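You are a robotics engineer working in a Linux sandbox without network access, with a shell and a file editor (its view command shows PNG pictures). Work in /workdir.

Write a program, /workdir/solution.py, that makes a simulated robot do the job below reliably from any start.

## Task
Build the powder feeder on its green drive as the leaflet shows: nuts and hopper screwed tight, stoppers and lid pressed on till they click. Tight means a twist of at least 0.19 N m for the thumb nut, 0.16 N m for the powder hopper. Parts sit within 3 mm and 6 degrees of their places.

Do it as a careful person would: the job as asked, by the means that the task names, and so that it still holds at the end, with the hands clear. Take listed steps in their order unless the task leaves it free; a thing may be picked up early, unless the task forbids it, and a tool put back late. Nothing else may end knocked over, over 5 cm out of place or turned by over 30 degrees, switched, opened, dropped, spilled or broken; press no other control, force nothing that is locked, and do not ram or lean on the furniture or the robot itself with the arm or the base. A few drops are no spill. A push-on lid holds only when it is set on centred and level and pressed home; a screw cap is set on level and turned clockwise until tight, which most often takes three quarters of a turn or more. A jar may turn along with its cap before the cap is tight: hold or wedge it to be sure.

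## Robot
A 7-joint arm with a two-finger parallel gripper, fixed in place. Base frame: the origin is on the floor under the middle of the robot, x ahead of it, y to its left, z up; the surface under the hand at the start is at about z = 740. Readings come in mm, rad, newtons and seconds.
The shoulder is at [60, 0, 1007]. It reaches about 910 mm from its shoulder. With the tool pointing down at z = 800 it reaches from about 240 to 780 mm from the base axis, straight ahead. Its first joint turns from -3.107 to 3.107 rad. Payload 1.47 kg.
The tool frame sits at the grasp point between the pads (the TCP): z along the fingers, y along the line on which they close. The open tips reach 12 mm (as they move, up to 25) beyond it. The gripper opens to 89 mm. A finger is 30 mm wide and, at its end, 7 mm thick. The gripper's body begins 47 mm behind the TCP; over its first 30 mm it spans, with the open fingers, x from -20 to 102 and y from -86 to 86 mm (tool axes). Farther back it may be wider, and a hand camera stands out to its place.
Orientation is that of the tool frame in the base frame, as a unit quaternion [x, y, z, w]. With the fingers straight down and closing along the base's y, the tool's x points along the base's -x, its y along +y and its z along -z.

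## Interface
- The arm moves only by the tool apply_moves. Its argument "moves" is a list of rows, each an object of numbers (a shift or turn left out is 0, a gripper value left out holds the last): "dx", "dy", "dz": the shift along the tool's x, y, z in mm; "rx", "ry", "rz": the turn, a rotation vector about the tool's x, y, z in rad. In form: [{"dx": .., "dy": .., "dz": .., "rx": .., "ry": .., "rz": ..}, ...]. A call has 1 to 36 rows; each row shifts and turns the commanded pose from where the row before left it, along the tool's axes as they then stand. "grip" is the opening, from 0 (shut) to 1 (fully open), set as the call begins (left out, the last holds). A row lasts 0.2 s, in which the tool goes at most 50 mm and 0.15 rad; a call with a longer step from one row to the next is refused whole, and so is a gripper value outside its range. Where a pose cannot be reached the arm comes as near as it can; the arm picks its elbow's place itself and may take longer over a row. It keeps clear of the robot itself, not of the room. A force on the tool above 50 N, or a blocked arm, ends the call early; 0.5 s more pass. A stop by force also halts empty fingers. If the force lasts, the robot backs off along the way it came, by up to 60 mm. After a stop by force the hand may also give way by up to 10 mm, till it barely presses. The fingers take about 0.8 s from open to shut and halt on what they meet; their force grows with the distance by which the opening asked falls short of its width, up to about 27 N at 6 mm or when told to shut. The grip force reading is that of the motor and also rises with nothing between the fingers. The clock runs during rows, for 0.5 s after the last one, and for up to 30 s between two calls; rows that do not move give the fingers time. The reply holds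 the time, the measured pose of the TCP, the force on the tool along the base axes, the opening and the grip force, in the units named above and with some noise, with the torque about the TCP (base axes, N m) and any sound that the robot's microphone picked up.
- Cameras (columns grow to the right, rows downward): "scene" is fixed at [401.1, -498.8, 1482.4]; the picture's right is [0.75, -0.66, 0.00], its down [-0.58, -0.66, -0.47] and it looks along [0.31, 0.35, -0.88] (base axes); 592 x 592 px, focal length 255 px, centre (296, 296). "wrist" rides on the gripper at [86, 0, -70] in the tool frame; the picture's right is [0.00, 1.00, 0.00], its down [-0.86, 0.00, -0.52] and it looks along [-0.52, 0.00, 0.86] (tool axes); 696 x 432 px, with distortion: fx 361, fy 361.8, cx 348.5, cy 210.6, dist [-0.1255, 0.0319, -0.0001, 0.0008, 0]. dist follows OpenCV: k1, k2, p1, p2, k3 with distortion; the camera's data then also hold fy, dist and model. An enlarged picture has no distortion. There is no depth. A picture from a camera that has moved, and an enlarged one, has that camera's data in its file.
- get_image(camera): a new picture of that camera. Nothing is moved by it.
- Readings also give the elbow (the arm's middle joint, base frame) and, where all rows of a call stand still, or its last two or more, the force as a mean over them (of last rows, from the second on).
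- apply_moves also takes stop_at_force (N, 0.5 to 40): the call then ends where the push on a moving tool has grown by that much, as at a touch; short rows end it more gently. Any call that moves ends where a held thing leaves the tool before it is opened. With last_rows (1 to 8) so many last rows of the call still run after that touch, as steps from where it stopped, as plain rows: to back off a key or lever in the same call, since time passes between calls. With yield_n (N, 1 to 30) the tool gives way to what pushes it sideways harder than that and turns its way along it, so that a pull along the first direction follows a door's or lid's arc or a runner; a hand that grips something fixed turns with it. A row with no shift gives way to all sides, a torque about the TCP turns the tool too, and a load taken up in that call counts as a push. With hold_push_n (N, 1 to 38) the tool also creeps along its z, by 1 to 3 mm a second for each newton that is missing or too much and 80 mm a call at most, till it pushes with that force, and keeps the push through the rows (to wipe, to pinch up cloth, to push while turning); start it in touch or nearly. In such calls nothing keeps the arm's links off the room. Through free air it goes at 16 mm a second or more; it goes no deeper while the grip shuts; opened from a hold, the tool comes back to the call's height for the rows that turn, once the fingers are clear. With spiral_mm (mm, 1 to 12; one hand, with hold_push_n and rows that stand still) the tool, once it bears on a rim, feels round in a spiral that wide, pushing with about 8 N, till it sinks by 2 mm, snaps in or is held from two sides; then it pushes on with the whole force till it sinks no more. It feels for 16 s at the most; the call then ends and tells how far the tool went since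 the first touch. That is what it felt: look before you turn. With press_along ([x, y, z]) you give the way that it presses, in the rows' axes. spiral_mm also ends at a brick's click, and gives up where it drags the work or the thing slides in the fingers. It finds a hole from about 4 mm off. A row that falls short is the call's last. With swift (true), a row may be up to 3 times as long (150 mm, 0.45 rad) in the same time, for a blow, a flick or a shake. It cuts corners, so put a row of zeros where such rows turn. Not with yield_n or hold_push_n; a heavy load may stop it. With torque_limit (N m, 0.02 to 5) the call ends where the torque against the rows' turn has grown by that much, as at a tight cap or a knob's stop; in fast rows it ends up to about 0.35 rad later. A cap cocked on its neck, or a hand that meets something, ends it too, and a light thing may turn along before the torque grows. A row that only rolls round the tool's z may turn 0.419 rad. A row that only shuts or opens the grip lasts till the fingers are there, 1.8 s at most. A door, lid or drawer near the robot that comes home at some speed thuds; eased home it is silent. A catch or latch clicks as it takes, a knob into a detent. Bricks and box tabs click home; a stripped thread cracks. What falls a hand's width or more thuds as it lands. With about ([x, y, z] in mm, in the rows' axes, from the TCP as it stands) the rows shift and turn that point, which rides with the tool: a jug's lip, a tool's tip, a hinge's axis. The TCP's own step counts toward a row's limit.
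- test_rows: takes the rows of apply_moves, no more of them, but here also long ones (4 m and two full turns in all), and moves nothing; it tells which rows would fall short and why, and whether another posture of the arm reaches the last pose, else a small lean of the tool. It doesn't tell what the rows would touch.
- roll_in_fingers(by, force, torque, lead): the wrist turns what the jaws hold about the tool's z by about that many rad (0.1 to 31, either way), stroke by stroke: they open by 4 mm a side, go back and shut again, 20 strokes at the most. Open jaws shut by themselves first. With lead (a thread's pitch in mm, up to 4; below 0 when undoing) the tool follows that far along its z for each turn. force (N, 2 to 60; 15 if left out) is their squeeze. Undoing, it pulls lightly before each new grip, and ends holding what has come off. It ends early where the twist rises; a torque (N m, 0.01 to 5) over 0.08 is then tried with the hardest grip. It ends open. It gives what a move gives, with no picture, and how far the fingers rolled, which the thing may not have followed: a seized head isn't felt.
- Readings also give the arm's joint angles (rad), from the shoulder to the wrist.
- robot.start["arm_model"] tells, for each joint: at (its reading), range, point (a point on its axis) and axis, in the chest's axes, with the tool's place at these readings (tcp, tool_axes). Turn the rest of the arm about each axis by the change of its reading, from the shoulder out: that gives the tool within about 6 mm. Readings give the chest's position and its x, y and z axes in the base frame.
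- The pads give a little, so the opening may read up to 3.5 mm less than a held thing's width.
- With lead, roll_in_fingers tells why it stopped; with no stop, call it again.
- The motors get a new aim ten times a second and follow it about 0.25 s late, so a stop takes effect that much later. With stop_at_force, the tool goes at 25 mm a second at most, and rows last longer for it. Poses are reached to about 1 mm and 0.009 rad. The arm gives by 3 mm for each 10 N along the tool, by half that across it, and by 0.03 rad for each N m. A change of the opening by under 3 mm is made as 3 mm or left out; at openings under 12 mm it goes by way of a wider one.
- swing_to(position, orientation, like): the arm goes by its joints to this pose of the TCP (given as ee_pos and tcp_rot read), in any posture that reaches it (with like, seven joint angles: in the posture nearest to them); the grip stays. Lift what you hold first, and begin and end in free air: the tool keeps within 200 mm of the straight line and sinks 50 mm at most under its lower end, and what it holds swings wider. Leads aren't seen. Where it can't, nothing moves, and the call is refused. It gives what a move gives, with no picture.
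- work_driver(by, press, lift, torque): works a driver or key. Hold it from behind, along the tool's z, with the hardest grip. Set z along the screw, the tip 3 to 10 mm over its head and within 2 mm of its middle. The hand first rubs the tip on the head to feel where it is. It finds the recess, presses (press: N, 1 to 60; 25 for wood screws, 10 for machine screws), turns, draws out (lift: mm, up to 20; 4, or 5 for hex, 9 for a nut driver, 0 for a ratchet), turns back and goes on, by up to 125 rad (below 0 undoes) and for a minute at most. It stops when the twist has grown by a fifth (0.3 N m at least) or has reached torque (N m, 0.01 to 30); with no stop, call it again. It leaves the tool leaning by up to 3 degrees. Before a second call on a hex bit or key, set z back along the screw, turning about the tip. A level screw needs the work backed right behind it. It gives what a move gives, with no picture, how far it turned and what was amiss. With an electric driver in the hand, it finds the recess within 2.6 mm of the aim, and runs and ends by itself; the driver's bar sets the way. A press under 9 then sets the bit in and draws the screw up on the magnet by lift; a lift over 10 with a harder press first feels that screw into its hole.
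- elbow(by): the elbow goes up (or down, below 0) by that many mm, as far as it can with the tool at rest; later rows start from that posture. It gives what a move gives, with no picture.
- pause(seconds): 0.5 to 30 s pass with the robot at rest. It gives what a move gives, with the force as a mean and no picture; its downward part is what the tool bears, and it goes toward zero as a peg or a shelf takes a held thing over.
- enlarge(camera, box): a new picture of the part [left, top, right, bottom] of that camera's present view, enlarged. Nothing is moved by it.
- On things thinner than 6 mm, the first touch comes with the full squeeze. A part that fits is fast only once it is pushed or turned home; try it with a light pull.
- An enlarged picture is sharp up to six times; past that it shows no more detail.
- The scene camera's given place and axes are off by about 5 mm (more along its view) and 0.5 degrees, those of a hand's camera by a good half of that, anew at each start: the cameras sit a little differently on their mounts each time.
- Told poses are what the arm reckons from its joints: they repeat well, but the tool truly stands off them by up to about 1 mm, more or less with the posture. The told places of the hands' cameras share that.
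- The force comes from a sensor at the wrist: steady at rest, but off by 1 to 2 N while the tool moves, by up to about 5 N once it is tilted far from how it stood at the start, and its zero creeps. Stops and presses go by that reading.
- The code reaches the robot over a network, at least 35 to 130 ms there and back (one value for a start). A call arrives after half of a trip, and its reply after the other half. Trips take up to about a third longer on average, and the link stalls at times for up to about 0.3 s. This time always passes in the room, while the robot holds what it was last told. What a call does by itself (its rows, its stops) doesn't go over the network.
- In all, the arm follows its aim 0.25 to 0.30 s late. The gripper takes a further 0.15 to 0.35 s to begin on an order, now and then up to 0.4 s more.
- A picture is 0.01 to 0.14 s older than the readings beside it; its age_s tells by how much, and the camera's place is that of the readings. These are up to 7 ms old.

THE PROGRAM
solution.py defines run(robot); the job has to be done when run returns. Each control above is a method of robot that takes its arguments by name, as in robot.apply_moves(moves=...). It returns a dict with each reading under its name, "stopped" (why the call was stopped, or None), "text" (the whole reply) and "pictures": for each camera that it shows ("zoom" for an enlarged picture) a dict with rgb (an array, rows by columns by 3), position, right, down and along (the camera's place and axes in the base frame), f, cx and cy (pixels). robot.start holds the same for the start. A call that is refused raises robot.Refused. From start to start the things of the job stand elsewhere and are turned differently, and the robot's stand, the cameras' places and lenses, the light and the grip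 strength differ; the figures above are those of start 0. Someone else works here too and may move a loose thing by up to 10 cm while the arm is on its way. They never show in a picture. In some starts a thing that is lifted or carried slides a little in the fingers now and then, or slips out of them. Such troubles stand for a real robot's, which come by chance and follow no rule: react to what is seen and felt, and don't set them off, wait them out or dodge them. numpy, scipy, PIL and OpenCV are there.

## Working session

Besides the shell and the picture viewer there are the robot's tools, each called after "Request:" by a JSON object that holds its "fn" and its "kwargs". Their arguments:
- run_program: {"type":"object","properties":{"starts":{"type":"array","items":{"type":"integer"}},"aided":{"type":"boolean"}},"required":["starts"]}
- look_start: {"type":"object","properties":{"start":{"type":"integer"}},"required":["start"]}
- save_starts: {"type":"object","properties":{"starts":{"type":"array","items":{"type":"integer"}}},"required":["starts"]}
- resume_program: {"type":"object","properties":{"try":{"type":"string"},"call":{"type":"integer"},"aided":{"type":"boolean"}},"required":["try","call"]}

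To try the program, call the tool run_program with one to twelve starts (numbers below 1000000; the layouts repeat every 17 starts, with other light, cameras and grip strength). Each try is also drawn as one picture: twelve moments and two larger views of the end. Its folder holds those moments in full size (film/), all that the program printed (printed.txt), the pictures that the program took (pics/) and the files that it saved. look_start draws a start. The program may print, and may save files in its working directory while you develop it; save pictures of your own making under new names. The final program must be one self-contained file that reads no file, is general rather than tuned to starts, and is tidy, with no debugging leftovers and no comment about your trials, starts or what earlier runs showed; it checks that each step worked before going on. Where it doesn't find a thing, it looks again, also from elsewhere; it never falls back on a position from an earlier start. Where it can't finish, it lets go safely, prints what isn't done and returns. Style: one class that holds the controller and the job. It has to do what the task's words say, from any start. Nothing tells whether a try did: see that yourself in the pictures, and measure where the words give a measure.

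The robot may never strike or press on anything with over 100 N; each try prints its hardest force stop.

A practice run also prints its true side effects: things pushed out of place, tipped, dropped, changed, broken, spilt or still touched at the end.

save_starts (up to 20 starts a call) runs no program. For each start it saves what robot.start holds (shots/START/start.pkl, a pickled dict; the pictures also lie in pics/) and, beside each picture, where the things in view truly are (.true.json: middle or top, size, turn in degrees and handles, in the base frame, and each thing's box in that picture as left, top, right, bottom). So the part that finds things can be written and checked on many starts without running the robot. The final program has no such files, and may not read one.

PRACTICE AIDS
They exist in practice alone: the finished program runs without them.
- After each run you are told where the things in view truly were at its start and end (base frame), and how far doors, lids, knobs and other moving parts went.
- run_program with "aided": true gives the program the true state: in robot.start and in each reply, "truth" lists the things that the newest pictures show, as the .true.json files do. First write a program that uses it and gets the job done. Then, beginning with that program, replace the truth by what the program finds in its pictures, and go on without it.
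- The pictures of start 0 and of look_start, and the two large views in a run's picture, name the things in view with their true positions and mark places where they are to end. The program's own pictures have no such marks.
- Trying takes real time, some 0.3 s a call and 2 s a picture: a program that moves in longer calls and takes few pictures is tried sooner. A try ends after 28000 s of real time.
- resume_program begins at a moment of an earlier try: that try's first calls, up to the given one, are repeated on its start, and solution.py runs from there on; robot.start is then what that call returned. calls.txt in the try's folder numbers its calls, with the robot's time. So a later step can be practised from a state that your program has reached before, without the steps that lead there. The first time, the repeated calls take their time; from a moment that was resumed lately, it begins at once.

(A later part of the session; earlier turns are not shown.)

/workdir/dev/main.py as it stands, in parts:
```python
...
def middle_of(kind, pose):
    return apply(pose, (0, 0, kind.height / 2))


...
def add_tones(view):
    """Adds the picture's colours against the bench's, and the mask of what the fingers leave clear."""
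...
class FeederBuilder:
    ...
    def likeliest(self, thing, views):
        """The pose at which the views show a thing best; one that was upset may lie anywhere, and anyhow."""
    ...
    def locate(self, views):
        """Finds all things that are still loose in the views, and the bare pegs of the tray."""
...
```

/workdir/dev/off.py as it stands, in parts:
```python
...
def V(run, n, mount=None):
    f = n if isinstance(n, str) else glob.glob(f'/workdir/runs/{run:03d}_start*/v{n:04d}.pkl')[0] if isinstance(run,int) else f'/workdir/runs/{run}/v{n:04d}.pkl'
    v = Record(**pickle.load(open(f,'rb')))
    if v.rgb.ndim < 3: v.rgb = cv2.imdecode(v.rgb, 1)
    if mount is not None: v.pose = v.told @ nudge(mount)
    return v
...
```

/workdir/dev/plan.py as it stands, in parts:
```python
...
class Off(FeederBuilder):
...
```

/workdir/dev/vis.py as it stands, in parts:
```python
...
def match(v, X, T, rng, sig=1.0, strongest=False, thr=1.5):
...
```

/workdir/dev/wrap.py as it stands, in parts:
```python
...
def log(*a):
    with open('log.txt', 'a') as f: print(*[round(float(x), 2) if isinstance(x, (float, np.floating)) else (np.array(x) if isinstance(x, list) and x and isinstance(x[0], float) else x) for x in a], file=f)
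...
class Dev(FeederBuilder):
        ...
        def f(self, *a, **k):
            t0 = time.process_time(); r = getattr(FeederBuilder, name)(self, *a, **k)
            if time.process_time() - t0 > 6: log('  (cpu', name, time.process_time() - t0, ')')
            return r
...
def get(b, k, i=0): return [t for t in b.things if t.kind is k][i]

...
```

```bash
cd /workdir && awk '/PICK blue stopper/{f=1} f' runs/027_start141/log.txt | grep -vE "^found|^  pic" | sed -e "s/{'moves': /{/; s/ mean force: \[[^]]*\]//; s/  */ /g; s/stops so far: [0-9]*, the hardest at [0-9]* N//" | cut -c1-230 | sed -n 22,120p
```

```text
MISHAP the blue stopper slipped out of the fingers
STATE mishap1009 after call 1009
 #1010 {4, 'grip': 0.09} t 2562.0 [609.6 113. 911.9] F [1.8 0.7 0.8] Mz -0.02 gap 8.0 q3/7 0.27 -0.04 | 
 #1011 {4} t 2563.4 [610.1 112.8 961.4] F [1.4 0.6 0.7] Mz -0.02 gap 8.0 q3/7 0.27 -0.05 
 #1012 {11, 'grip': 1.0} t 2566.2 [ 694.6 89. 1069.9] F [1.8 0.6 1.2] Mz -0.07 gap 88.8 q3/7 0.24 0.02 | 
 #1014 {10, 'grip': 1.0} t 2568.9 [ 678.4 -166.1 1069.5] F [1.7 0.7 1.3] Mz -0.14 gap 88.8 q3/7 0.03 0.01 | 
 #1016 {10, 'grip': 1.0} t 2571.6 [ 565.1 -394.2 1069.8] F [1.9 1.2 1.2] Mz -0.24 gap 88.8 q3/7 -0.18 -0.04 | 
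 #1018 {7, 'grip': 1.0} t 2573.7 [ 443.6 -321.8 1070.1] F [1.8 0.7 1. ] Mz -0.12 gap 88.8 q3/7 -0.12 0.04 | 
 #1020 {9, 'grip': 1.0} t 2576.2 [ 545. -120.9 1069.7] F [1.7 0.7 0.9] Mz -0.09 gap 88.8 q3/7 0.07 -0.02 | 
 #1022 {9, 'grip': 1.0} t 2578.7 [ 548.8 104.1 1069.8] F [1.9 0.8 1.1] Mz -0.05 gap 88.8 q3/7 0.27 -0.07 | 
LOCATE v1023 upset ['blue stopper']
STATE locate1023 after call 1023
 (cpu likeliest 7.22 )
STATE pick1023 after call 1023
PICK blue stopper
 #1024 {9, 'grip': 1.0} t 2590.4 [540.8 137.5 847.8] F [1.7 0.7 0.8] Mz -0.02 gap 88.8 q3/7 0.31 0.07 | 
 #1026 {15, 'grip': 1.0} t 2594.1 [594.8 180. 850.6] F [1.5 0.9 0.8] Mz -0.02 gap 88.8 q3/7 0.12 1.4 | 
 #1028 {23, 'grip': 1.0} t 2599.4 [608.7 129.1 850.9] F [1.7 0.8 1.1] Mz -0.01 gap 88.8 q3/7 0.56 -1.14 | 
inspect blue stopper [607.07 154.76 769.87] 89.33 102.18 0.58
 true [607. 155. 769.] [759. 779.] tilt 90 yaw 12.0
grasp [604.01 169. 793.92] -77.77 42.0 4.5 0
 (real s 10.34 )
 #1030 {27, 'grip': 0.29} t 2617.1 [604.5 169.6 823.2] F [1.5 1.1 0.5] Mz -0.19 gap 25.6 q3/7 -0.34 2.16 | 
 #1031 {3} t 2618.2 [604.3 169.3 810.5] F [1.8 0.8 0.8] Mz -0.22 gap 25.6 q3/7 -0.34 2.17 | 
 #1032 {10, 'stop_at_force': 5} t 2620.8 [604.6 169.4 791.1] F [1.6 1. 0.5] Mz -0.2 gap 25.6 q3/7 -0.34 2.19 
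 #1033 {4, 'grip': 0.0} t 2622.6 [604.6 169.4 791.1] F [1.5 1.3 0.5] Mz -0.19 gap 13.6 q3/7 -0.34 2.19 | 
in hand blue stopper [ 1.47 0.1 -2.3 ] [-0.08 -5.52 0.08] 0.49
 true [607. 155. 770.] [760. 779.] tilt 90 yaw 12.0
 #1035 {6} t 2624.6 [604.5 169.4 823.4] F [1.8 1.3 0.9] Mz -0.23 gap 13.6 q3/7 -0.35 2.16 | 
MISHAP the hand cannot bring the blue stopper to its place with this grip
STATE mishap1035 after call 1035
 (real s 8.51 )
 #1036 {34} t 2632.3 [424. 243.2 790.7] F [2. 0.5 1.1] Mz -0.14 gap 13.6 q3/7 -0.18 2.64 | 
in hand blue stopper [-3.06 -0.02 3.83] [ 0.04 8.62 -0.05] 0.57
 true [440. 239. 771.] [760. 782.] tilt 96 yaw 68.0 in tool [-3.79 0.26 25.44]
SLID
 #1038 {4} t 2633.9 [426.7 242.4 782.1] F [1.7 0.9 0.9] Mz -0.15 gap 13.6 q3/7 -0.21 2.5 | 
 #1039 {3} t 2635.1 [426.6 242.5 782.1] F [1.9 1.1 1.1] Mz -0.17 gap 13.6 q3/7 -0.21 2.5 | 
 #1040 {3} t 2636.3 [426.6 242.4 782.1] F [1.7 1.1 1.1] Mz -0.16 gap 13.6 q3/7 -0.21 2.5 | 
 #1041 {3} t 2637.5 [426.2 243.2 781.8] F [1.9 0.8 0.9] Mz -0.14 gap 13.6 q3/7 -0.21 2.5 | 
 #1042 {15, 'stop_at_force': 5} t 2641.1 [425.7 244.2 769.8] F [2.2 0.8 1.1] Mz -0.16 gap 13.6 q3/7 -0.21 2.55  | stopped in row 15: TOUCH
 #1043 {4, 'grip': 0.24} t 2642.6 [425.7 244.2 769.9] F [1.8 0.4 1.7] Mz -0.14 gap 20.8 q3/7 -0.21 2.53 | 
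 #1044 {7} t 2644.6 [426.4 244.2 800.2] F [2. 0.9 1.1] Mz -0.16 gap 20.8 q3/7 -0.2 2.4 | 
 #1045 {4, 'grip': 0.32} t 2646.4 [426.4 244.1 800.2] F [1.8 1. 1. ] Mz -0.17 gap 28.8 q3/7 -0.2 2.4 | 
 #1046 {4} t 2647.8 [426.2 243.7 851.1] F [2. 0.8 0.9] Mz -0.15 gap 28.8 q3/7 -0.18 2.18 
 #1047 {12, 'grip': 1.0} t 2650.9 [ 670.3 197.1 1069.2] F [1.8 0.4 0.9] Mz -0.01 gap 88.8 q3/7 -0.38 -0.07 | 
 #1049 {10, 'grip': 1.0} t 2653.5 [ 698.3 -56.1 1068.6] F [1.9 0.9 1.1] Mz -0.13 gap 88.8 q3/7 -0.53 -0.1 | 
 #1051 {10, 'grip': 1.0} t 2656.2 [ 625.2 -300.8 1069.6] F [2.1 0.8 0.8] Mz -0.2 gap 88.8 q3/7 -0.78 -0.17 | 
 #1053 {7, 'grip': 1.0} t 2658.3 [ 493.6 -249.8 1069.4] F [2. 0.7 0.8] Mz -0.12 gap 88.8 q3/7 -0.69 0.24 | 
 #1055 {9, 'grip': 1.0} t 2660.8 [ 559.4 -34.5 1069.8] F [1.8 0.7 0.7] Mz -0.06 gap 88.8 q3/7 -0.51 0.16 | 
 #1057 {9, 'grip': 1.0} t 2663.2 [ 524.4 187.2 1070.3] F [1.9 0.5 0.7] Mz 0.0 gap 88.8 q3/7 -0.33 0.1 | 
LOCATE v1058 upset ['blue stopper']
STATE locate1058 after call 1058
 (cpu likeliest 6.6 )
STATE pick1058 after call 1058
PICK blue stopper
 (real s 8.11 )
 #1059 {10, 'grip': 1.0} t 2677.6 [381. 205.1 832.6] F [1.7 1. 0.9] Mz -0.01 gap 88.8 q3/7 -0.25 0.06 | 
 #1061 {13, 'grip': 1.0} t 2680.8 [421.5 261.1 835.2] F [1.8 1. 0.9] Mz -0.01 gap 88.8 q3/7 -0.14 1.34 | 
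 #1063 {23, 'grip': 1.0} t 2686.1 [447.4 216.1 835.1] F [2. 0.8 0.6] Mz -0.01 gap 88.8 q3/7 -0.09 -1.38 | 
inspect blue stopper [438.77 241.84 747.17] 89.36 162.54 0.53
 true [438. 242. 747.] [737. 757.] tilt 90 yaw 73.0
grasp [414.96 249.33 765.29] -17.43 66.0 3.0 0
 (real s 9.92 )
 #1065 {21, 'grip': 0.29} t 2702.1 [415.4 249.1 797.2] F [2. 0.8 1.3] Mz -0.23 gap 26.0 q3/7 0.31 -0.09 | 
 #1066 {3} t 2703.2 [415.2 249.4 783.9] F [2.3 1. 1.1] Mz -0.26 gap 26.0 q3/7 0.3 -0.06 | 
 #1067 {11, 'stop_at_force': 5} t 2706.1 [415.8 249.3 764.1] F [1.6 0.8 4.1] Mz -0.27 gap 26.0 q3/7 0.24 -0.02 
 #1068 {4, 'grip': 0.0} t 2708.1 [415.8 249.6 764. ] F [2.1 1.3 4.3] Mz -0.26 gap 13.6 q3/7 0.24 -0.02 | 
in hand blue stopper [-0.56 0.17 0.24] [ 0.24 0.13 -0.1 ] 0.67
 true [438. 242. 747.] [737. 757.] tilt 90 yaw 73.0
 #1070 {6} t 2710.1 [415.5 249.4 795.3] F [2.4 1.1 1.1] Mz -0.29 gap 13.6 q3/7 0.26 -0.07 | 
 #1071 {26} t 2714.8 [591.6 27. 885. ] F [1.3 1.3 0.2] Mz 0.01 gap 13.6 q3/7 0.63 -2.93 out of reach, approached as far as the arm can: row 19 (row 19: joint 6 at its end (1 is at the shoulder); short by 5.0 mm and 0.017 rad) | 
in hand blue stopper [-0.36 -0.05 0.34] [-0.29 0.14 0.13] 0.79
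 true [582. 27. 857.] [841. 873.] tilt 16 yaw 122.0 in tool [-5.89 -0.03 29.01]
place [630.88 -20.59 846.84] 3.98 23.51 0.0
 #1073 {6} t 2716.1 [590.7 26.2 884.7] F [1.7 0.8 0.1] Mz 0.01 gap 13.6 q3/7 0.62 -2.92 out of reach, approached as far as the arm can: row 1 (row 1: joint 6 at its end (1 is at the shoulder); short by 16.0 mm and 0.07 rad) | 
 #1074 {3} t 2716.9 [592.2 23.6 884.5] F [1.9 0.8 0.3] Mz 0.0 gap 13.6 q3/7 0.63 -2.94 out of reach, approached as far as the arm can: row 1 (row 1: joint 6 at its end (1 is at the shoulder); short by 40.0 mm and 0.0 rad) | 
 #1075 {3} t 2717.7 [592.1 21.2 884.4] F [1.3 0.8 0.2] Mz 0.01 gap 13.6 q3/7 0.63 -2.95 out of reach, approached as far as the arm can: row 1 (row 1: joint 6 at its end (1 is at the shoulder); short by 39.0 mm and 0.0 rad) | 
 #1076 {3} t 2718.5 [592.8 19.6 884.5] F [1.6 1.1 0.4] Mz 0.02 gap 13.6 q3/7 0.64 -2.96 out of reach, approached as far as the arm can: row 1 (row 1: joint 6 at its end (1 is at the shoulder); short by 38.0 mm and 0.0 rad) | 
 #1077 {36, 'stop_at_force': 5} t 2726.3 [593. 18.9 847.1] F [2. 0.9 0.2] Mz 0.01 gap 13.6 q3/7 0.67 -2.88 
 #1078 {5, 'stop_at_force': 5} t 2727.9 [591.8 18.8 842.9] F [1.6 1.1 0.5] Mz 0.03 gap 13.6 q3/7 0.67 -2.88 
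short by -3.94 [-27.7 40.7 -7.25]
 #1079 {4, 'grip': 0.24} t 2729.7 [591.8 18.8 843. ] F [1.4 1. 0.4] Mz 0.02 gap 20.8 q3/7 0.67 -2.88 | 
 #1080 {6} t 2731.5 [592.3 19.1 872. ] F [1.4 1. 0.1] Mz 0.01 gap 20.8 q3/7 0.69 -2.9 | 
height blue stopper [ 0. -1.11 6.52] [ 0.42 -0.87 7.03] 0.0
 true [415. -11. 747.] [738. 756.] tilt 90 yaw -170.0
MISHAP the blue stopper does not show in its place
STATE mishap1081 after call 1081
 #1082 {4, 'grip': 0.32} t 2733.2 [592.3 19.2 873.1] F [1.7 1.2 0.3] Mz 0.01 gap 28.8 q3/7 0.69 -2.9 | 
 #1083 {4} t 2734.5 [590.1 19.5 904.2] F [1.2 1.3 0.1] Mz 0.01 gap 28.8 q3/7 0.53 -2.97 out of reach, approached as far as the arm can: row 3 (row 3: joint 6, 7 at its end (1 is at the shoulder); short by 7.0 mm and 0.0 rad) | 
 #1084 elbow {'by': 150} t 2735.4 [590.1 19.3 903.8] F [1.5 1.2 0.2] Mz 0.01 gap 28.8 q3/7 0.53 -2.97 out of reach, approached as far as the arm can: row 1 | 
 #1085 {15, 'grip': 1.0} t 2739.1 [ 680.7 154.2 1070.4] F [1.9 0.8 0.7] Mz -0.05 gap 88.8 q3/7 0.81 -2.74 | 
 #1087 {10, 'grip': 1.0} t 2741.8 [ 691.5 -100.5 1069.9] F [2. 1.2 0.6] Mz -0.18 gap 88.8 q3/7 0.8 -2.74 | 
 #1089 {10, 'grip': 1.0} t 2744.4 [ 601.9 -339.2 1069.1] F [2. 1.2 0.5] Mz -0.23 gap 88.8 q3/7 0.78 -2.75 | 
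 #1091 {7, 'grip': 1.0} t 2746.5 [ 473.9 -279.5 1069.2] F [2.1 0.9 0.6] Mz -0.13 gap 88.8 q3/7 1.26 -2.71 | 
 #1093 {9, 'grip': 1.0} t 2749.0 [ 555.3 -70. 1070.4] F [1.9 0.9 0.3] Mz -0.08 gap 88.8 q3/7 1.39 -2.63 | 
 #1095 {9, 'grip': 1.0} t 2751.5 [ 535.4 154.3 1069.9] F [2.1 0.5 0.8] Mz 0.0 gap 88.8 q3/7 1.43 -2.6 | 
LOCATE v1096 upset ['blue stopper']
STATE locate1096 after call 1096
```

```bash
cd /workdir && sed -i 's/|STATE locate|LOCATE| \\(cpu)/|LOCATE)/' dev/sum; dev/sum 027_start142 | awk '/PICK black shoe/{exit} 1' | grep -vE "^(first|second|in hand|short|LOCATE| true)" | head -120; grep -h "^found thumb\|^inspect thumb" runs/027_start144/log.txt | cut -c1-100 | sed -n 12,50p
```

```text
PICK white thrust washer
grasp [711.8 85.29 788.47] 7.45 0.0 0.0 0
FORCED DROP white thrust washer 0.37 [699.5 52.6 881.2]
MISHAP the white thrust washer slipped out of the fingers
PICK white thrust washer
inspect white thrust washer [689.32 19.89 742.45] 0.06 175.6 0.5
 #67 {15, 'grip': 0.5} [654.4 15.1 860. ] F [0.5 0.9 0.8] Mz -0.01 gap 44.5 stops so far: 1, the hardest at 55 N | stopped in row 11: the force on the
MISHAP the way was blocked
PICK white thrust washer
inspect white thrust washer [689.57 19.9 742.24] 0.65 41.59 0.58
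grasp [689.39 19.65 765.26] -88.22 0.0 4.5 0
 #95 {6, 'stop_at_force': 5} [690.1 19.9 767.5] F [ 1.4 -0.1 -0.7] Mz 0.01 gap 44.2 stops so far: 1, the hardest at 55 N | stopped in row 5: TOUCH
MISHAP the fingers missed the white thrust washer
PICK white thrust washer
inspect white thrust washer [689.38 19.87 742.58] 0.52 -143.89 0.49
grasp [689.21 19.71 765.99] 91.79 0.0 6.0 0
 #133 {24, 'stop_at_force': 5} [650.2 -79.9 826.3] F [-0.6 0.4 0.7] Mz 0.01 gap 32.0 stops so far: 1, the hardest at 55 N | stopped in row 9: TOUCH
height white thrust washer [0.31 0.06 0.15] [ 0.06 -0.04 -0.2 ] 0.61
RESULT ok white thrust washer 3 289.3
PICK metering disc
grasp [ 807.84 -385.6 775.53] -27.29 42.0 0.0 0
FORCED DROP metering disc 0.91 [644.2 -78.1 898.1]
MISHAP the metering disc slipped out of the fingers
inspect metering disc [649.93 -79.85 785.02] 177.33 1.01 0.55
PICK metering disc
inspect metering disc [649.7 -79.7 785.45] 178.09 -13.68 0.54
MISHAP there is no way to take the metering disc
inspect metering disc [650.02 -79.36 785.01] 178.16 -5.28 0.55
PICK metering disc
inspect metering disc [650.14 -79.35 785.51] 177.97 -26.37 0.58
MISHAP there is no way to take the metering disc
inspect metering disc [649.96 -79.49 785.58] 177.25 -3.59 0.58
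PICK metering disc
inspect metering disc [650.01 -79.42 785.58] 177.78 -14.94 0.58
MISHAP there is no way to take the metering disc
inspect metering disc [649.91 -79.5 785.74] 177.18 0.61 0.55
PICK metering disc
inspect metering disc [649.97 -79.43 785.61] 177.74 -9.74 0.52
MISHAP there is no way to take the metering disc
inspect metering disc [650.12 -79.41 785.49] 177.45 -11.95 0.58
PICK metering disc
inspect metering disc [650.07 -79.47 785.37] 178.2 -2.74 0.52
MISHAP there is no way to take the metering disc
inspect metering disc [650.12 -79.39 785.49] 177.43 -1.44 0.58
PICK metering disc
inspect metering disc [650.15 -79.71 785.66] 177.27 -0.41 0.52
MISHAP there is no way to take the metering disc
RESULT FAILED metering disc 7 too many
PICK chamber ring
grasp [ 726.58 -236.55 779.78] -36.2 0.0 0.0 0
FORCED DROP chamber ring 0.17 [ 724.3 -236.2 872.3]
MISHAP the chamber ring slipped out of the fingers
PICK chamber ring
inspect chamber ring [ 790.41 -212.66 752.63] 0.71 -84.54 0.63
grasp [ 753.75 -236.28 781.54] -56.21 6.0 0.0 0
 #295 {19, 'stop_at_force': 5} [ 623.5 -115. 822.9] F [ 0. -0.3 -0.8] Mz 0.04 gap 9.6 stops so far: 1, the hardest at 55 N | stopped in row 19: TOUCH
 #296 {4, 'stop_at_force': 5} [ 623.7 -114.8 822.7] F [-1.4 -0.2 0.6] Mz 0.08 gap 9.6 stops so far: 1, the hardest at 55 N | stopped in row 4: TOUCH
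height chamber ring [ 0.51 -0.15 0.5 ] [0.38 0.12 0.09] 0.73
RESULT ok chamber ring 1 119.7
PICK chamber cover
grasp [ 645.08 -287.55 774.45] -96.18 0.0 0.0 0
FORCED DROP chamber cover 0.69 [ 659.5 -149.2 882.2]
MISHAP the chamber cover slipped out of the fingers
inspect chamber cover [665.09 -64.71 791.5 ] 35.35 111.28 0.17
PICK chamber cover
inspect chamber cover [546.6 -89.32 751.31] 0.16 0.65 0.81
grasp [546.38 -89.43 773.81] -40.43 0.0 0.0 0
 #353 {13} [666.5 -79.6 881.2] F [ 0.1 -0.2 0.3] Mz 0.01 gap 0.0 stops so far: 1, the hardest at 55 N | stopped in row 11: the held thing left the too
MISHAP the chamber cover slipped out of the fingers
inspect chamber cover [671.34 -77.17 809.22] 10.93 -78.41 0.18
PICK chamber cover
inspect chamber cover [527.15 -75.03 751.31] 0.09 -9.18 0.82
grasp [526.79 -74.94 773.71] 70.87 0.0 0.0 0
 #395 {34, 'stop_at_force': 5} [666.5 -80. 847.1] F [-0.1 -0.6 -1.7] Mz -0.02 gap 28.2 stops so far: 1, the hardest at 55 N | stopped in row 28: TOUCH
 #396 {10, 'stop_at_force': 5} [666.4 -79.8 846.5] F [ 0.2 -0.3 -2.8] Mz 0.01 gap 28.2 stops so far: 1, the hardest at 55 N | stopped in row 4: TOUCH
blocked 6.64 [0.21 0.04 6.64]
 #398 {10, 'hold_push_n': 6, 'spiral_mm': 2.5, 'press_along': [-0.0, 0.0, 1.0]} [665.2 -80.5 839.2] F [ 1.6 -0.3 -0.6] Mz -0.01 gap 28.2 | the tool we
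height chamber cover [-0.88 -0.82 -0.73] [-0.67 0.02 0.41] 0.62
RESULT ok chamber cover 2 279.1
PICK brass washer
grasp [659.87 79.94 788.86] 7.58 0.0 0.0 0
FORCED DROP brass washer 0.42 [656.6 47.2 881.1]
MISHAP the brass washer slipped out of the fingers
inspect brass washer [650.97 -16.19 821.57] 83.45 -10.97 0.15
PICK brass washer
inspect brass washer [659.82 129.87 770.72] 0.39 106.65 0.63
grasp [659.59 129.77 788.52] 22.21 0.0 0.0 0
FORCED DROP brass washer 0.23 [659.8 128.9 880.6]
MISHAP the brass washer slipped out of the fingers
PICK brass washer
inspect brass washer [657.93 99.82 763.6 ] 0.53 -165.87 0.67
grasp [657.75 99.41 787.44] 89.43 0.0 6.0 0
height brass washer [-0.18 -0.64 -0.63] [-0.03 -0.65 -0.44] 0.72
RESULT ok brass washer 2 235.3
PICK brass washer
MISHAP the brass washer is not where it was seen
PICK brass washer
inspect brass washer [659.56 47.58 741.15] 0.57 163.46 0.66
MISHAP there is no way to take the brass washer
PICK brass washer
inspect brass washer [659.62 48.04 741.74] 1.1 159.78 0.56
MISHAP there is no way to take the brass washer
PICK brass washer
inspect brass washer [659.57 47.86 741.81] 5.43 -91.84 0.57
MISHAP there is no way to take the brass washer
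PICK brass washer
inspect brass washer [659.38 47.77 741.38] 1.02 -155.09 0.58
MISHAP there is no way to take the brass washer
PICK brass washer
inspect brass washer [659.63 47.48 741.42] 8.15 -89.68 0.44
MISHAP there is no way to take the brass washer
PICK brass washer
inspect brass washer [659.46 48.02 741.26] 4.57 -112.32 0.53
MISHAP there is no way to take the brass washer
RESULT FAILED brass washer 7 too many
PICK thumb nut
grasp [695.81 225.61 795.41] 19.53 0.0 0.0 0
FORCED DROP thumb nut 1.03 [649.7 -18. 886.7]
MISHAP the thumb nut slipped out of the fingers
inspect thumb nut [649.97 -18.8 832.17] 0.46 -88.74 0.6
found thumb nut [660. 230. 760.] 0.0 0.0 0.74
found thumb nut [702. 158. 760.] 0.0 0.0 0.8
found thumb nut [660. 232. 760.] 0.0 0.0 0.72
found thumb nut [702. 158. 760.] 0.0 0.0 0.79
found thumb nut [660. 228. 764.] 0.0 0.0 0.59
found thumb nut [702. 158. 760.] 0.0 0.0 0.77
found thumb nut [660. 230. 760.] 0.0 0.0 0.74
found thumb nut [702. 158. 760.] 0.0 0.0 0.79
found thumb nut [660. 232. 760.] 0.0 0.0 0.61
found thumb nut [660. 228. 764.] 0.0 0.0 0.61
found thumb nut [702. 134. 760.] 0.0 0.0 0.89
inspect thumb nut [700.02 136.94 772.5 ] 49.31 -58.64 0.54
inspect thumb nut [647.47 -17.2  821.28] 160.6 156.85 0.18
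found thumb nut [660. 230. 760.] 0.0 0.0 0.72
found thumb nut [666.16 -77.56 812.  ] 0.0 0.0 0.92
inspect thumb nut [668.25 -78.07 824.71] 155.77 86.68 0.23
found thumb nut [660. 232. 760.] 0.0 0.0 0.71
found thumb nut [664.16 -79.56 812.  ] 0.0 0.0 0.46
inspect thumb nut [668.26 -78.13 824.58] 155.2 85.35 0.23
found thumb nut [660. 232. 760.] 0.0 0.0 0.61
found thumb nut [671.66 -31.56 852.4 ] 0.0 90.0 0.44
inspect thumb nut [692.5  -19.35 818.  ] 87.22 0.38 0.27
found thumb nut [660. 230. 760.] 0.0 0.0 0.73
found thumb nut [620.16 -75.56 820.  ] 0.0 0.0 0.55
inspect thumb nut [610.41 -72.42 817.87] 82.84 -179.87 0.22
found thumb nut [660. 230. 760.] 0.0 0.0 0.7
found thumb nut [672.36 -51.35 824.4 ] -105.0 90.0 0.39
inspect thumb nut [671.02 -71.64 818.99] 36.05 -118.08 0.14
```

```bash
cd /workdir && grep -h -B3 "passed its limit\|blocked" runs/027_start14[124]/log.txt | grep -v "^  pic\|^--\|^STATE\|^found" | sed -e "s/{'moves': /{/; s/ mean force: \[[^]]*\]//; s/  */ /g; s/stops so far: [0-9]*, the hardest at [0-9]* N//" | cut -c1-300 | head -40
```

```text
place [ 675.27 -115.51 821.39] 29.76 2.93 0.0
 #159 {3} t 425.9 [ 674.1 -137.3 843.6] F [ -0.6 -20.7 3.7] Mz 0.53 gap 11.2 q3/7 0.08 -0.64
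 #160 {3} t 427.1 [ 673.5 -131.6 843.2] F [ -2.4 -30.2 3.3] Mz 0.69 gap 15.6 q3/7 0.08 -0.62
 #161 {3} t 428.8 [ 673.1 -138.9 843.9] F [ 2.7 -10.3 -0.6] Mz 0.27 gap 9.6 q3/7 0.07 -0.61 | stops so far: 1 | stopped in row 3: the arm was blocked; the commanded pose is now the measured one
place [ 673.03 -116.86 820.9 ] 29.66 4.63 0.0
 #169 {4} t 440.9 [ 672.4 -138.1 843.4] F [ 3.2 -23.2 4.4] Mz 0.57 gap 10.0 q3/7 0.06 -0.61 | stops so far: 1
 #170 {3} t 442.1 [ 671.4 -131. 842.8] F [ 1.6 -31.2 3.9] Mz 0.71 gap 16.0 q3/7 0.06 -0.59 | stops so far: 1
 #171 {3} t 443.8 [ 672.1 -137.9 844.3] F [ 4.3 -10.7 -0.9] Mz 0.27 gap 10.0 q3/7 0.05 -0.58 | stops so far: 2 | stopped in row 3: the arm was blocked; the commanded pose is now the measured one
place [ 673.49 -116.72 820.75] 29.65 5.73 0.0
 #176 {4} t 449.2 [ 672.1 -138.1 843.5] F [ 1. -22.2 4.5] Mz 0.52 gap 10.0 q3/7 0.06 -0.62 | stops so far: 2
 #177 {3} t 450.4 [ 671.9 -130.7 842.1] F [ 0.8 -30.7 3.8] Mz 0.69 gap 16.0 q3/7 0.06 -0.6 | stops so far: 2
 #178 {3} t 452.1 [ 672.4 -138.1 842.4] F [ 4.5 -9.6 -0.9] Mz 0.26 gap 10.0 q3/7 0.05 -0.59 | stops so far: 3 | stopped in row 3: the arm was blocked; the commanded pose is now the measured one
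in hand chamber ring [-0. 0.07 -0.11] [ 0.08 0.16 -0.01] 0.84
 true [ 650. -103. 812.] [796. 829.] tilt 4 yaw 78.0 in tool [ 0.84 -44.04 27.13]
blocked 21.45 [ -0.2 -23.95 19.12]
place [ 673.8 -116.34 820.38] 29.57 7.52 0.0
 #186 {4} t 465.4 [ 673.3 -137.7 842.1] F [ 2.9 -21.8 3.9] Mz 0.55 gap 10.0 q3/7 0.04 -0.59 | stops so far: 3
 #187 {3} t 466.6 [ 671.9 -131. 841.2] F [ 0.1 -30. 2.8] Mz 0.68 gap 15.6 q3/7 0.04 -0.58 | stops so far: 3
 #188 {3} t 468.2 [ 672.8 -137.5 842.6] F [ 5. -10.1 -2.2] Mz 0.27 gap 10.0 q3/7 0.03 -0.57 | stops so far: 4 | stopped in row 3: the arm was blocked; the commanded pose is now the measured one
in hand chamber ring [-0.14 -0.05 0.14] [-0.19 0.42 0.03] 0.85
 true [ 650. -103. 812.] [794. 830.] tilt 4 yaw 77.0 in tool [ 0.58 -44.41 26.74]
blocked 22.22 [ 0.59 -24.09 19.36]
 #193 {7} t 480.8 [ 674.5 -141.2 842.8] F [-0.2 0.3 -1.2] Mz 0.01 gap 10.0 q3/7 0.07 -0.67 | stops so far: 4
MISHAP the chamber ring does not go into its place
 #194 {28} t 482.3 [ 670.6 -137.4 858.4] F [-2. -4.2 3. ] Mz 0.1 gap 10.4 q3/7 0.06 -0.62  | stopped in row 5: the force on the tool passed its limit at 74 N (the readings are from after the stop); the commanded pose is now the measured one
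 #195 {5} t 483.9 [ 671.2 -138.2 857.8] F [ 2.2 -1.4 2.5] Mz 0.07 gap 10.4 q3/7 0.06 -0.62 | 
MISHAP the way was blocked
RESULT ok chamber ring 3 231.0
PICK chamber cover
 #237 {15, 'grip': 1.0} t 569.6 [ 651.5 -119. 854.3] F [-1.3 -1.7 1.2] Mz 0.01 gap 64.0 q3/7 0.03 -0.69  | stopped in row 4: the force on the tool passed its limit at 64 N (the readings are from after the stop); the commanded pose is now the measured one
 #238 {5} t 571.2 [ 655.6 -117.2 855.1] F [ 6. -5.6 -0.2] Mz 0.16 gap 44.0 q3/7 0.02 -0.67 | 
MISHAP the way was blocked
in hand chamber cover [ 0.07 0.04 -0.02] [ 0. -0.2 -0.02] 0.76
 true [650. -79. 826.] [814. 838.] tilt 0 yaw -90.0 in tool [ -3.27 -15.94 21.71]
blocked 7.63 [-0.42 0.79 7.63]
inspect white thrust washer [689.32 19.89 742.45] 0.06 175.6 0.5
 true [689. 19. 742.] [740. 744.] tilt 180 yaw -107.0
 #67 {15, 'grip': 0.5} t 184.3 [654.4 15.1 860. ] F [0.5 0.9 0.8] Mz -0.01 gap 44.5 q3/7 -0.28 -0.44  | stopped in row 11: the force on the tool passed its limit at 55 N (the readings are from after the stop); the commanded pose is now the measured one
 #68 {5} t 186.0 [654.2 13.8 858.6] F [ 0. 0.2 -0.1] Mz 0.0 gap 47.4 q3/7 -0.28 -0.44 | 
MISHAP the way was blocked
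```

```bash
cd /workdir && cat > dev/raw <<'E'
#!/bin/bash
# dev/raw RUN_startS FROM TO : calls FROM..TO with notes
awk -v a="#$2" -v b="$3" '{if ($1 ~ /^#/) {n=substr($1,2)+0; if (n>=substr(a,2)+0) f=1; if (n>b+0) exit}} f' /workdir/runs/$1/log.txt | grep -vE "^found|^  pic|^STATE|\(cpu|\(real" | sed -e "s/{'moves': /{/; s/ mean force: \[[^]]*\]//; s/  */ /g; s/stops so far: [0-9]*, the hardest at [0-9]* N//; s/ (the readings are from after the stop)//; s/; the commanded pose is now the measured one//; s/ Mz [-0-9.]*//" | cut -c1-${W:-220}
E
chmod +x dev/raw; grep -n "blocked" runs/027_start144/log.txt | head -3; grep -B4 "MISHAP the way was" runs/027_start144/log.txt | grep "#\|inspect\|grasp" | sed -e "s/{'moves': /{/; s/ mean force: \[[^]]*\]//; s/  */ /g; s/stops so far: [0-9]*, the hardest at [0-9]* N//" | cut -c1-280 | awk 'NR<=6 || (NR>18 && NR<25)';  grep -B4 "MISHAP the way was" runs/027_start142/log.txt | grep "#\|inspect\|grasp" | sed -e "s/{'moves': /{/; s/ mean force: \[[^]]*\]//; s/  */ /g; s/stops so far: [0-9]*, the hardest at [0-9]* N//" | cut -c1-280
```

```text
1181:  #607  {'moves': 28, 'grip': 1.0} t 1450.5 [ 684.5  291.2 1139.2] F [ 0.1 -0.9  0. ] Mz 0.02 gap 88.8 q3/7 -0.06 1.21 the wrist leant on something, up to 57 N | stops so far: 1 | stopped in row 18: the arm was blocked; the commanded pose is now the measured one
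1183:MISHAP the way was blocked
1214:  #625  {'moves': 29, 'grip': 1.0} t 1493.3 [ 662.3  272.2 1197.5] F [ 0.4 -3.6  0.1] Mz 0.13 gap 88.8 q3/7 -0.24 1.22 the wrist leant on something, up to 46 N | hardest press of base, trunk or arm so far: 46 N | stops so far: 2 | stopped in row 19: the arm was blocked (hand on something outside); the commanded pose is now the measured one
 #605 {11, 'grip': 1.0} t 1446.1 [751.1 212.5 882.3] F [ 0.2 -0.7 0.1] Mz -0.03 gap 88.8 q3/7 0.22 0.09
 #607 {28, 'grip': 1.0} t 1450.5 [ 684.5 291.2 1139.2] F [ 0.1 -0.9 0. ] Mz 0.02 gap 88.8 q3/7 -0.06 1.21 the wrist leant on something, up to 57 N | stops so far: 1 | stopped in row 18: the arm was blocked; the commanded pose is now the measured one
 #608 {5} t 1452.1 [ 684.4 291.1 1139.2] F [ 0. -0.9 0.1] Mz 0.03 gap 88.8 q3/7 -0.06 1.21 | the wrist leant on something, up to 6 N | stops so far: 1
 #623 {11, 'grip': 1.0} t 1488.7 [757.9 223.5 855.4] F [ 0.2 -0.8 0.2] Mz -0.02 gap 88.8 q3/7 0.07 0.02 | stops so far: 1
 #625 {29, 'grip': 1.0} t 1493.3 [ 662.3 272.2 1197.5] F [ 0.4 -3.6 0.1] Mz 0.13 gap 88.8 q3/7 -0.24 1.22 the wrist leant on something, up to 46 N | hardest press of base, trunk or arm so far: 46 N | stops so far: 2 | stopped in row 19: the arm was blocked (hand on something outs
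 #626 {5} t 1495.0 [ 662.7 272.6 1197.2] F [-0.1 -0.4 0.2] Mz 0.0 gap 88.8 q3/7 -0.24 1.22 | the wrist leant on something, up to 12 N | hardest press of base, trunk or arm so far: 46 N | stops so far: 2
 #759 {26, 'grip': 1.0} t 1769.4 [636.6 307.3 979.3] F [ 0.7 -0.5 -0.2] Mz -0.04 gap 88.8 q3/7 0.06 1.28 | hardest press of base, trunk or arm so far: 64 N | stops so far: 8
 #761 {23, 'grip': 1.0} t 1773.6 [633.6 317. 992.5] F [0.1 0. 0.8] Mz -0.05 gap 88.8 q3/7 0.4 -0.58 hardest press of base, trunk or arm so far: 64 N |  | stopped in row 18: the force on the tool passed its limit at 55 N (the readings are from after the stop); the commanded pose i
 #762 {5} t 1775.2 [635.4 312.8 989.6] F [ 1.7 -3.2 0.1] Mz -0.25 gap 88.8 q3/7 0.39 -0.59 | hardest press of base, trunk or arm so far: 64 N | 
 #779 {28, 'grip': 1.0} t 1814.8 [636.7 307.3 979.4] F [ 0.7 -0.6 0.2] Mz -0.04 gap 88.8 q3/7 0.18 1.32 | hardest press of base, trunk or arm so far: 64 N | 
 #781 {25, 'grip': 1.0} t 1819.3 [635.2 316. 993.9] F [-0.6 -0.2 0.9] Mz -0.05 gap 88.8 q3/7 0.54 -0.54 hardest press of base, trunk or arm so far: 64 N |  | stopped in row 20: the force on the tool passed its limit at 54 N (the readings are from after the stop); the commanded po
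 #782 {5} t 1821.0 [636.9 312.1 991.7] F [ 1.8 -3.2 0.6] Mz -0.21 gap 88.8 q3/7 0.53 -0.56 | hardest press of base, trunk or arm so far: 64 N | 
inspect white thrust washer [689.32 19.89 742.45] 0.06 175.6 0.5
 #67 {15, 'grip': 0.5} t 184.3 [654.4 15.1 860. ] F [0.5 0.9 0.8] Mz -0.01 gap 44.5 q3/7 -0.28 -0.44  | stopped in row 11: the force on the tool passed its limit at 55 N (the readings are from after the stop); the commanded pose is now the measured one
 #68 {5} t 186.0 [654.2 13.8 858.6] F [ 0. 0.2 -0.1] Mz 0.0 gap 47.4 q3/7 -0.28 -0.44 | 
 #818 {26} t 2118.0 [420.5 243.2 866. ] F [ 0.7 -0.1 -0.2] Mz 0.02 gap 17.6 q3/7 2.62 -0.83 the wrist leant on something, up to 30 N |  | stopped in row 22: the arm was blocked; the commanded pose is now the measured one
 #819 {5} t 2119.7 [420.6 243.1 866.1] F [ 0.7 -0.1 -0.2] Mz 0.03 gap 17.6 q3/7 2.62 -0.83 | 
 #820 {7} t 2120.8 [421.3 244. 846.4] F [ 0.8 -0.2 -0.2] Mz 0.04 gap 17.6 q3/7 2.61 -0.77 the wrist leant on something, up to 29 N |  | stopped in row 3: the arm was blocked; the commanded pose is now the measured one
 #821 {5} t 2122.5 [421.4 243.5 846.6] F [ 0.8 0. -0.2] Mz 0.02 gap 17.6 q3/7 2.61 -0.77 | 
```

```bash
cd /workdir
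cat > dev/rank.py <<'E'
from plan import *
import re
NAMES = {'spreader shoe': 'white shoe', 'suction shoe': 'black shoe', 'gas stopper': 'blue stopper', 'outlet stopper': 'red stopper'}
def things_of(v):
    T=v.truth; return (T['things'] if isinstance(T,dict) else T) or []
def events(run):
    L=open(f'/workdir/runs/{run}/log.txt').read().split('\n'); fresh=None
    for i,l in enumerate(L):
        if l.startswith('FORCED DROP'): fresh=re.match(r'FORCED DROP (.*?) [0-9]',l).group(1)
        if l.startswith('LOCATE') and fresh:
            n=int(l.split()[1][1:]); yield n,fresh; fresh=None
def load(run,n):
    b=Off(f'/workdir/runs/{run}/state_locate{n}.pkl')
    fs=sorted(glob.glob(f'/workdir/runs/{run}/v*.pkl')); fs=[f for f in fs if int(f[-8:-4])<=n][-6:]
    return b,[add_tones(V(run,f)) for f in fs]
if __name__=='__main__':
  for run in sys.argv[1:]:
    for n,name in events(run):
        b,views=load(run,n); b.note=lambda *w:None
        T={}
        for v in views:
            for t in things_of(v):
                if NAMES.get(t['name'],t['name'])==name: T[tuple(t['centre'])]=t
        t=[t for t in b.things if t.upset and not t.fitted and t.kind.name==name][0]
        t0=time.time(); b.locate(views); out=[]
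        for k in range(6):
            if t.pose is None: out.append('none'); break
            m=middle_of(t.kind,t.pose); c=min(T,key=lambda c:np.linalg.norm(m-c)) if T else (0,0,0); d=np.linalg.norm(m-c)
            if d<max(t.kind.size/3,9): out.append(f'OK {d:.0f} true {c} tilt {T[c]["tilt"]}'); break
            out.append(str(m.round())); t.misses.append(m); t.pose=None; t.pose=b.likeliest(t,views)
        print(run,n,name,*out,'%.0fs'%(time.time()-t0),flush=True)
E
(dev/py dev/rank.py 027_start141 027_start143 > /tmp/r1.txt 2>&1 &) ; dev/py dev/rank.py 027_start142 027_start144 > /tmp/r2.txt 2>&1; sleep 20; cat /tmp/r1.txt /tmp/r2.txt
```

```text
Traceback (most recent call last):
  File "/workdir/dev/rank.py", line 24, in <module>
    t=[t for t in b.things if t.upset and not t.fitted and t.kind.name==name][0]
      ~~~~~~~~~~~~~~~~~~~~~~~~~~~~~~~~~~~~~~~~~~~~~~~~~~~~~~~~~~~~~~~~~~~~~~~^^^
IndexError: list index out of range
027_start142 60 white thrust washer OK 3 true (689.0, 19.0, 742.0) tilt 180 18s
027_start142 272 chamber ring OK 1 true (790.0, -213.0, 753.0) tilt 0 17s
027_start142 335 chamber cover OK 16 true (531.0, -92.0, 752.0) tilt 0 81s
027_start142 438 brass washer OK 1 true (660.0, 130.0, 771.0) tilt 0 10s
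027_start142 474 brass washer OK 2 true (658.0, 100.0, 764.0) tilt 0 11s
027_start142 698 thumb nut [664. -82. 820.] OK 1 true (659.0, -16.0, 849.0) tilt 0 26s
027_start142 780 black shoe OK 2 true (712.0, 167.0, 771.0) tilt 90 15s
027_start142 1068 white shoe [710.  84. 758.] OK 4 true (632.0, 33.0, 749.0) tilt 90 23s
027_start142 1427 blue stopper [504.  86. 794.] [608. -22. 774.] OK 10 true (489.0, 85.0, 754.0) tilt 180 28s
027_start144 67 white thrust washer OK 1 true (666.0, -5.0, 782.0) tilt 0 16s
027_start144 120 metering disc OK 4 true (695.0, -233.0, 765.0) tilt 15 15s
027_start144 296 brass washer OK 2 true (658.0, 103.0, 764.0) tilt 0 9s
027_start144 328 brass washer OK 2 true (660.0, 80.0, 771.0) tilt 0 9s
027_start144 418 thumb nut OK 6 true (700.0, 137.0, 773.0) tilt 50 16s
027_start144 455 thumb nut [666. -78. 820.] [620. -76. 828.] [666. -78. 820.] [670. -60. 824.] [714.  86. 768.] [630. -94. 832.] 72s
027_start144 604 black shoe [818. 232. 798.] OK 7 true (627.0, 10.0, 757.0) tilt 180 24s
027_start144 756 red stopper OK 1 true (613.0, 327.0, 747.0) tilt 90 13s
027_start144 896 blue stopper OK 1 true (615.0, 39.0, 747.0) tilt 90 12s
```

```bash
cd /workdir && cat > dev/insp.py <<'E'
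from rank import *
def inspections(run):
    L=open(f'/workdir/runs/{run}/log.txt').read().split('\n'); pics=[]
    for l in L:
        if l.startswith('  pic'): pics.append(int(l.split()[1][1:]))
        m=re.match(r'inspect (.*?) \[(.*?)\] (\S+) (\S+) (\S+)',l)
        if m: yield m.group(1),pics[-3:],np.array(m.group(2).split(),float),float(m.group(3)),float(m.group(5))
def truth_near(views,name,mid):
    T=[t for v in views for t in things_of(v) if NAMES.get(t['name'],t['name'])==name]
    return min(T,key=lambda t:np.linalg.norm(mid-t['centre'])) if T else None
if __name__=='__main__':
  for run in sys.argv[1:]:
    last=None
    for name,ns,mid,tilt,share in inspections(run):
        t=truth_near([V(run,n) for n in ns],name,mid)
        key=(name,t and tuple(t['centre']),tuple((mid/8).round()))
        if key==last: continue
        last=key
        d=np.linalg.norm(mid-t['centre']) if t else 999
        print(run[-3:],ns[0],f'{name:20s}',mid.round(),'tilt %3.0f'%tilt,'share',share,'| d %.0f'%d,t and t['tilt'],'' if (d<5 or name=='chamber cover' and d<18) and (abs(tilt-t['tilt'])<6 or abs(180-tilt-t['tilt'])<6) else 'WRONG')
E
dev/py dev/insp.py 027_start14{1,2,3,4} | awk '/WRONG/ || $0 ~ /share 0.[0-4]/'
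```

```text
141 789 white shoe           [628. -62. 803.] tilt   7 share 0.25 | d 38 83 WRONG
141 882 red stopper          [634.  46. 747.] tilt  91 share 0.48 | d 1 90 
142 156 metering disc        [650. -80. 785.] tilt 177 share 0.55 | d 11 0 WRONG
142 319 chamber cover        [665. -65. 792.] tilt  35 share 0.17 | d 142 0 WRONG
142 358 chamber cover        [671. -77. 809.] tilt  11 share 0.18 | d 170 0 WRONG
142 422 brass washer         [651. -16. 822.] tilt  83 share 0.15 | d 103 0 WRONG
142 700 thumb nut            [667. -83. 824.] tilt 160 share 0.24 | d 66 0 WRONG
142 845 black shoe           [664. -80. 809.] tilt   5 share 0.46 | d 397 90 WRONG
142 866 black shoe           [792. 218. 769.] tilt  24 share 0.24 | d 353 90 WRONG
142 889 black shoe           [663. -80. 809.] tilt   5 share 0.46 | d 396 90 WRONG
142 1070 white shoe           [717.  84. 746.] tilt  18 share 0.31 | d 99 90 WRONG
142 1429 blue stopper         [495.  86. 774.] tilt 168 share 0.21 | d 21 180 WRONG
142 1458 powder hopper        [ 661. -429.  795.] tilt   3 share 0.43 | d 11 0 WRONG
142 1486 powder hopper        [ 877. -161.  788.] tilt  62 share 0.3 | d 348 0 WRONG
142 1509 powder hopper        [ 663. -432.  791.] tilt   5 share 0.43 | d 6 0 WRONG
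142 1570 powder hopper        [634. -47. 843.] tilt 100 share 0.27 | d 395 0 WRONG
142 1591 powder hopper        [ 661. -428.  796.] tilt   3 share 0.44 | d 13 0 WRONG
143 49 white thrust washer  [650. -81. 783.] tilt  21 share 0.08 | d 58 0 WRONG
143 263 brass washer         [650. -13. 813.] tilt  73 share 0.12 | d 62 90 WRONG
143 281 brass washer         [660. 130. 771.] tilt   6 share 0.46 | d 1 0 
143 301 brass washer         [651. -15. 823.] tilt  84 share 0.13 | d 73 90 WRONG
143 410 thumb nut            [668. -81. 825.] tilt 164 share 0.24 | d 294 180 WRONG
144 51 white thrust washer  [650. -79. 783.] tilt  16 share 0.07 | d 75 0 WRONG
144 439 thumb nut            [647. -17. 821.] tilt 161 share 0.18 | d 198 180 WRONG
144 457 thumb nut            [668. -78. 825.] tilt 156 share 0.23 | d 166 180 WRONG
144 501 thumb nut            [692. -19. 818.] tilt  87 share 0.27 | d 159 180 WRONG
144 522 thumb nut            [610. -72. 818.] tilt  83 share 0.22 | d 217 180 WRONG
144 545 thumb nut            [671. -72. 819.] tilt  36 share 0.14 | d 162 180 WRONG
```

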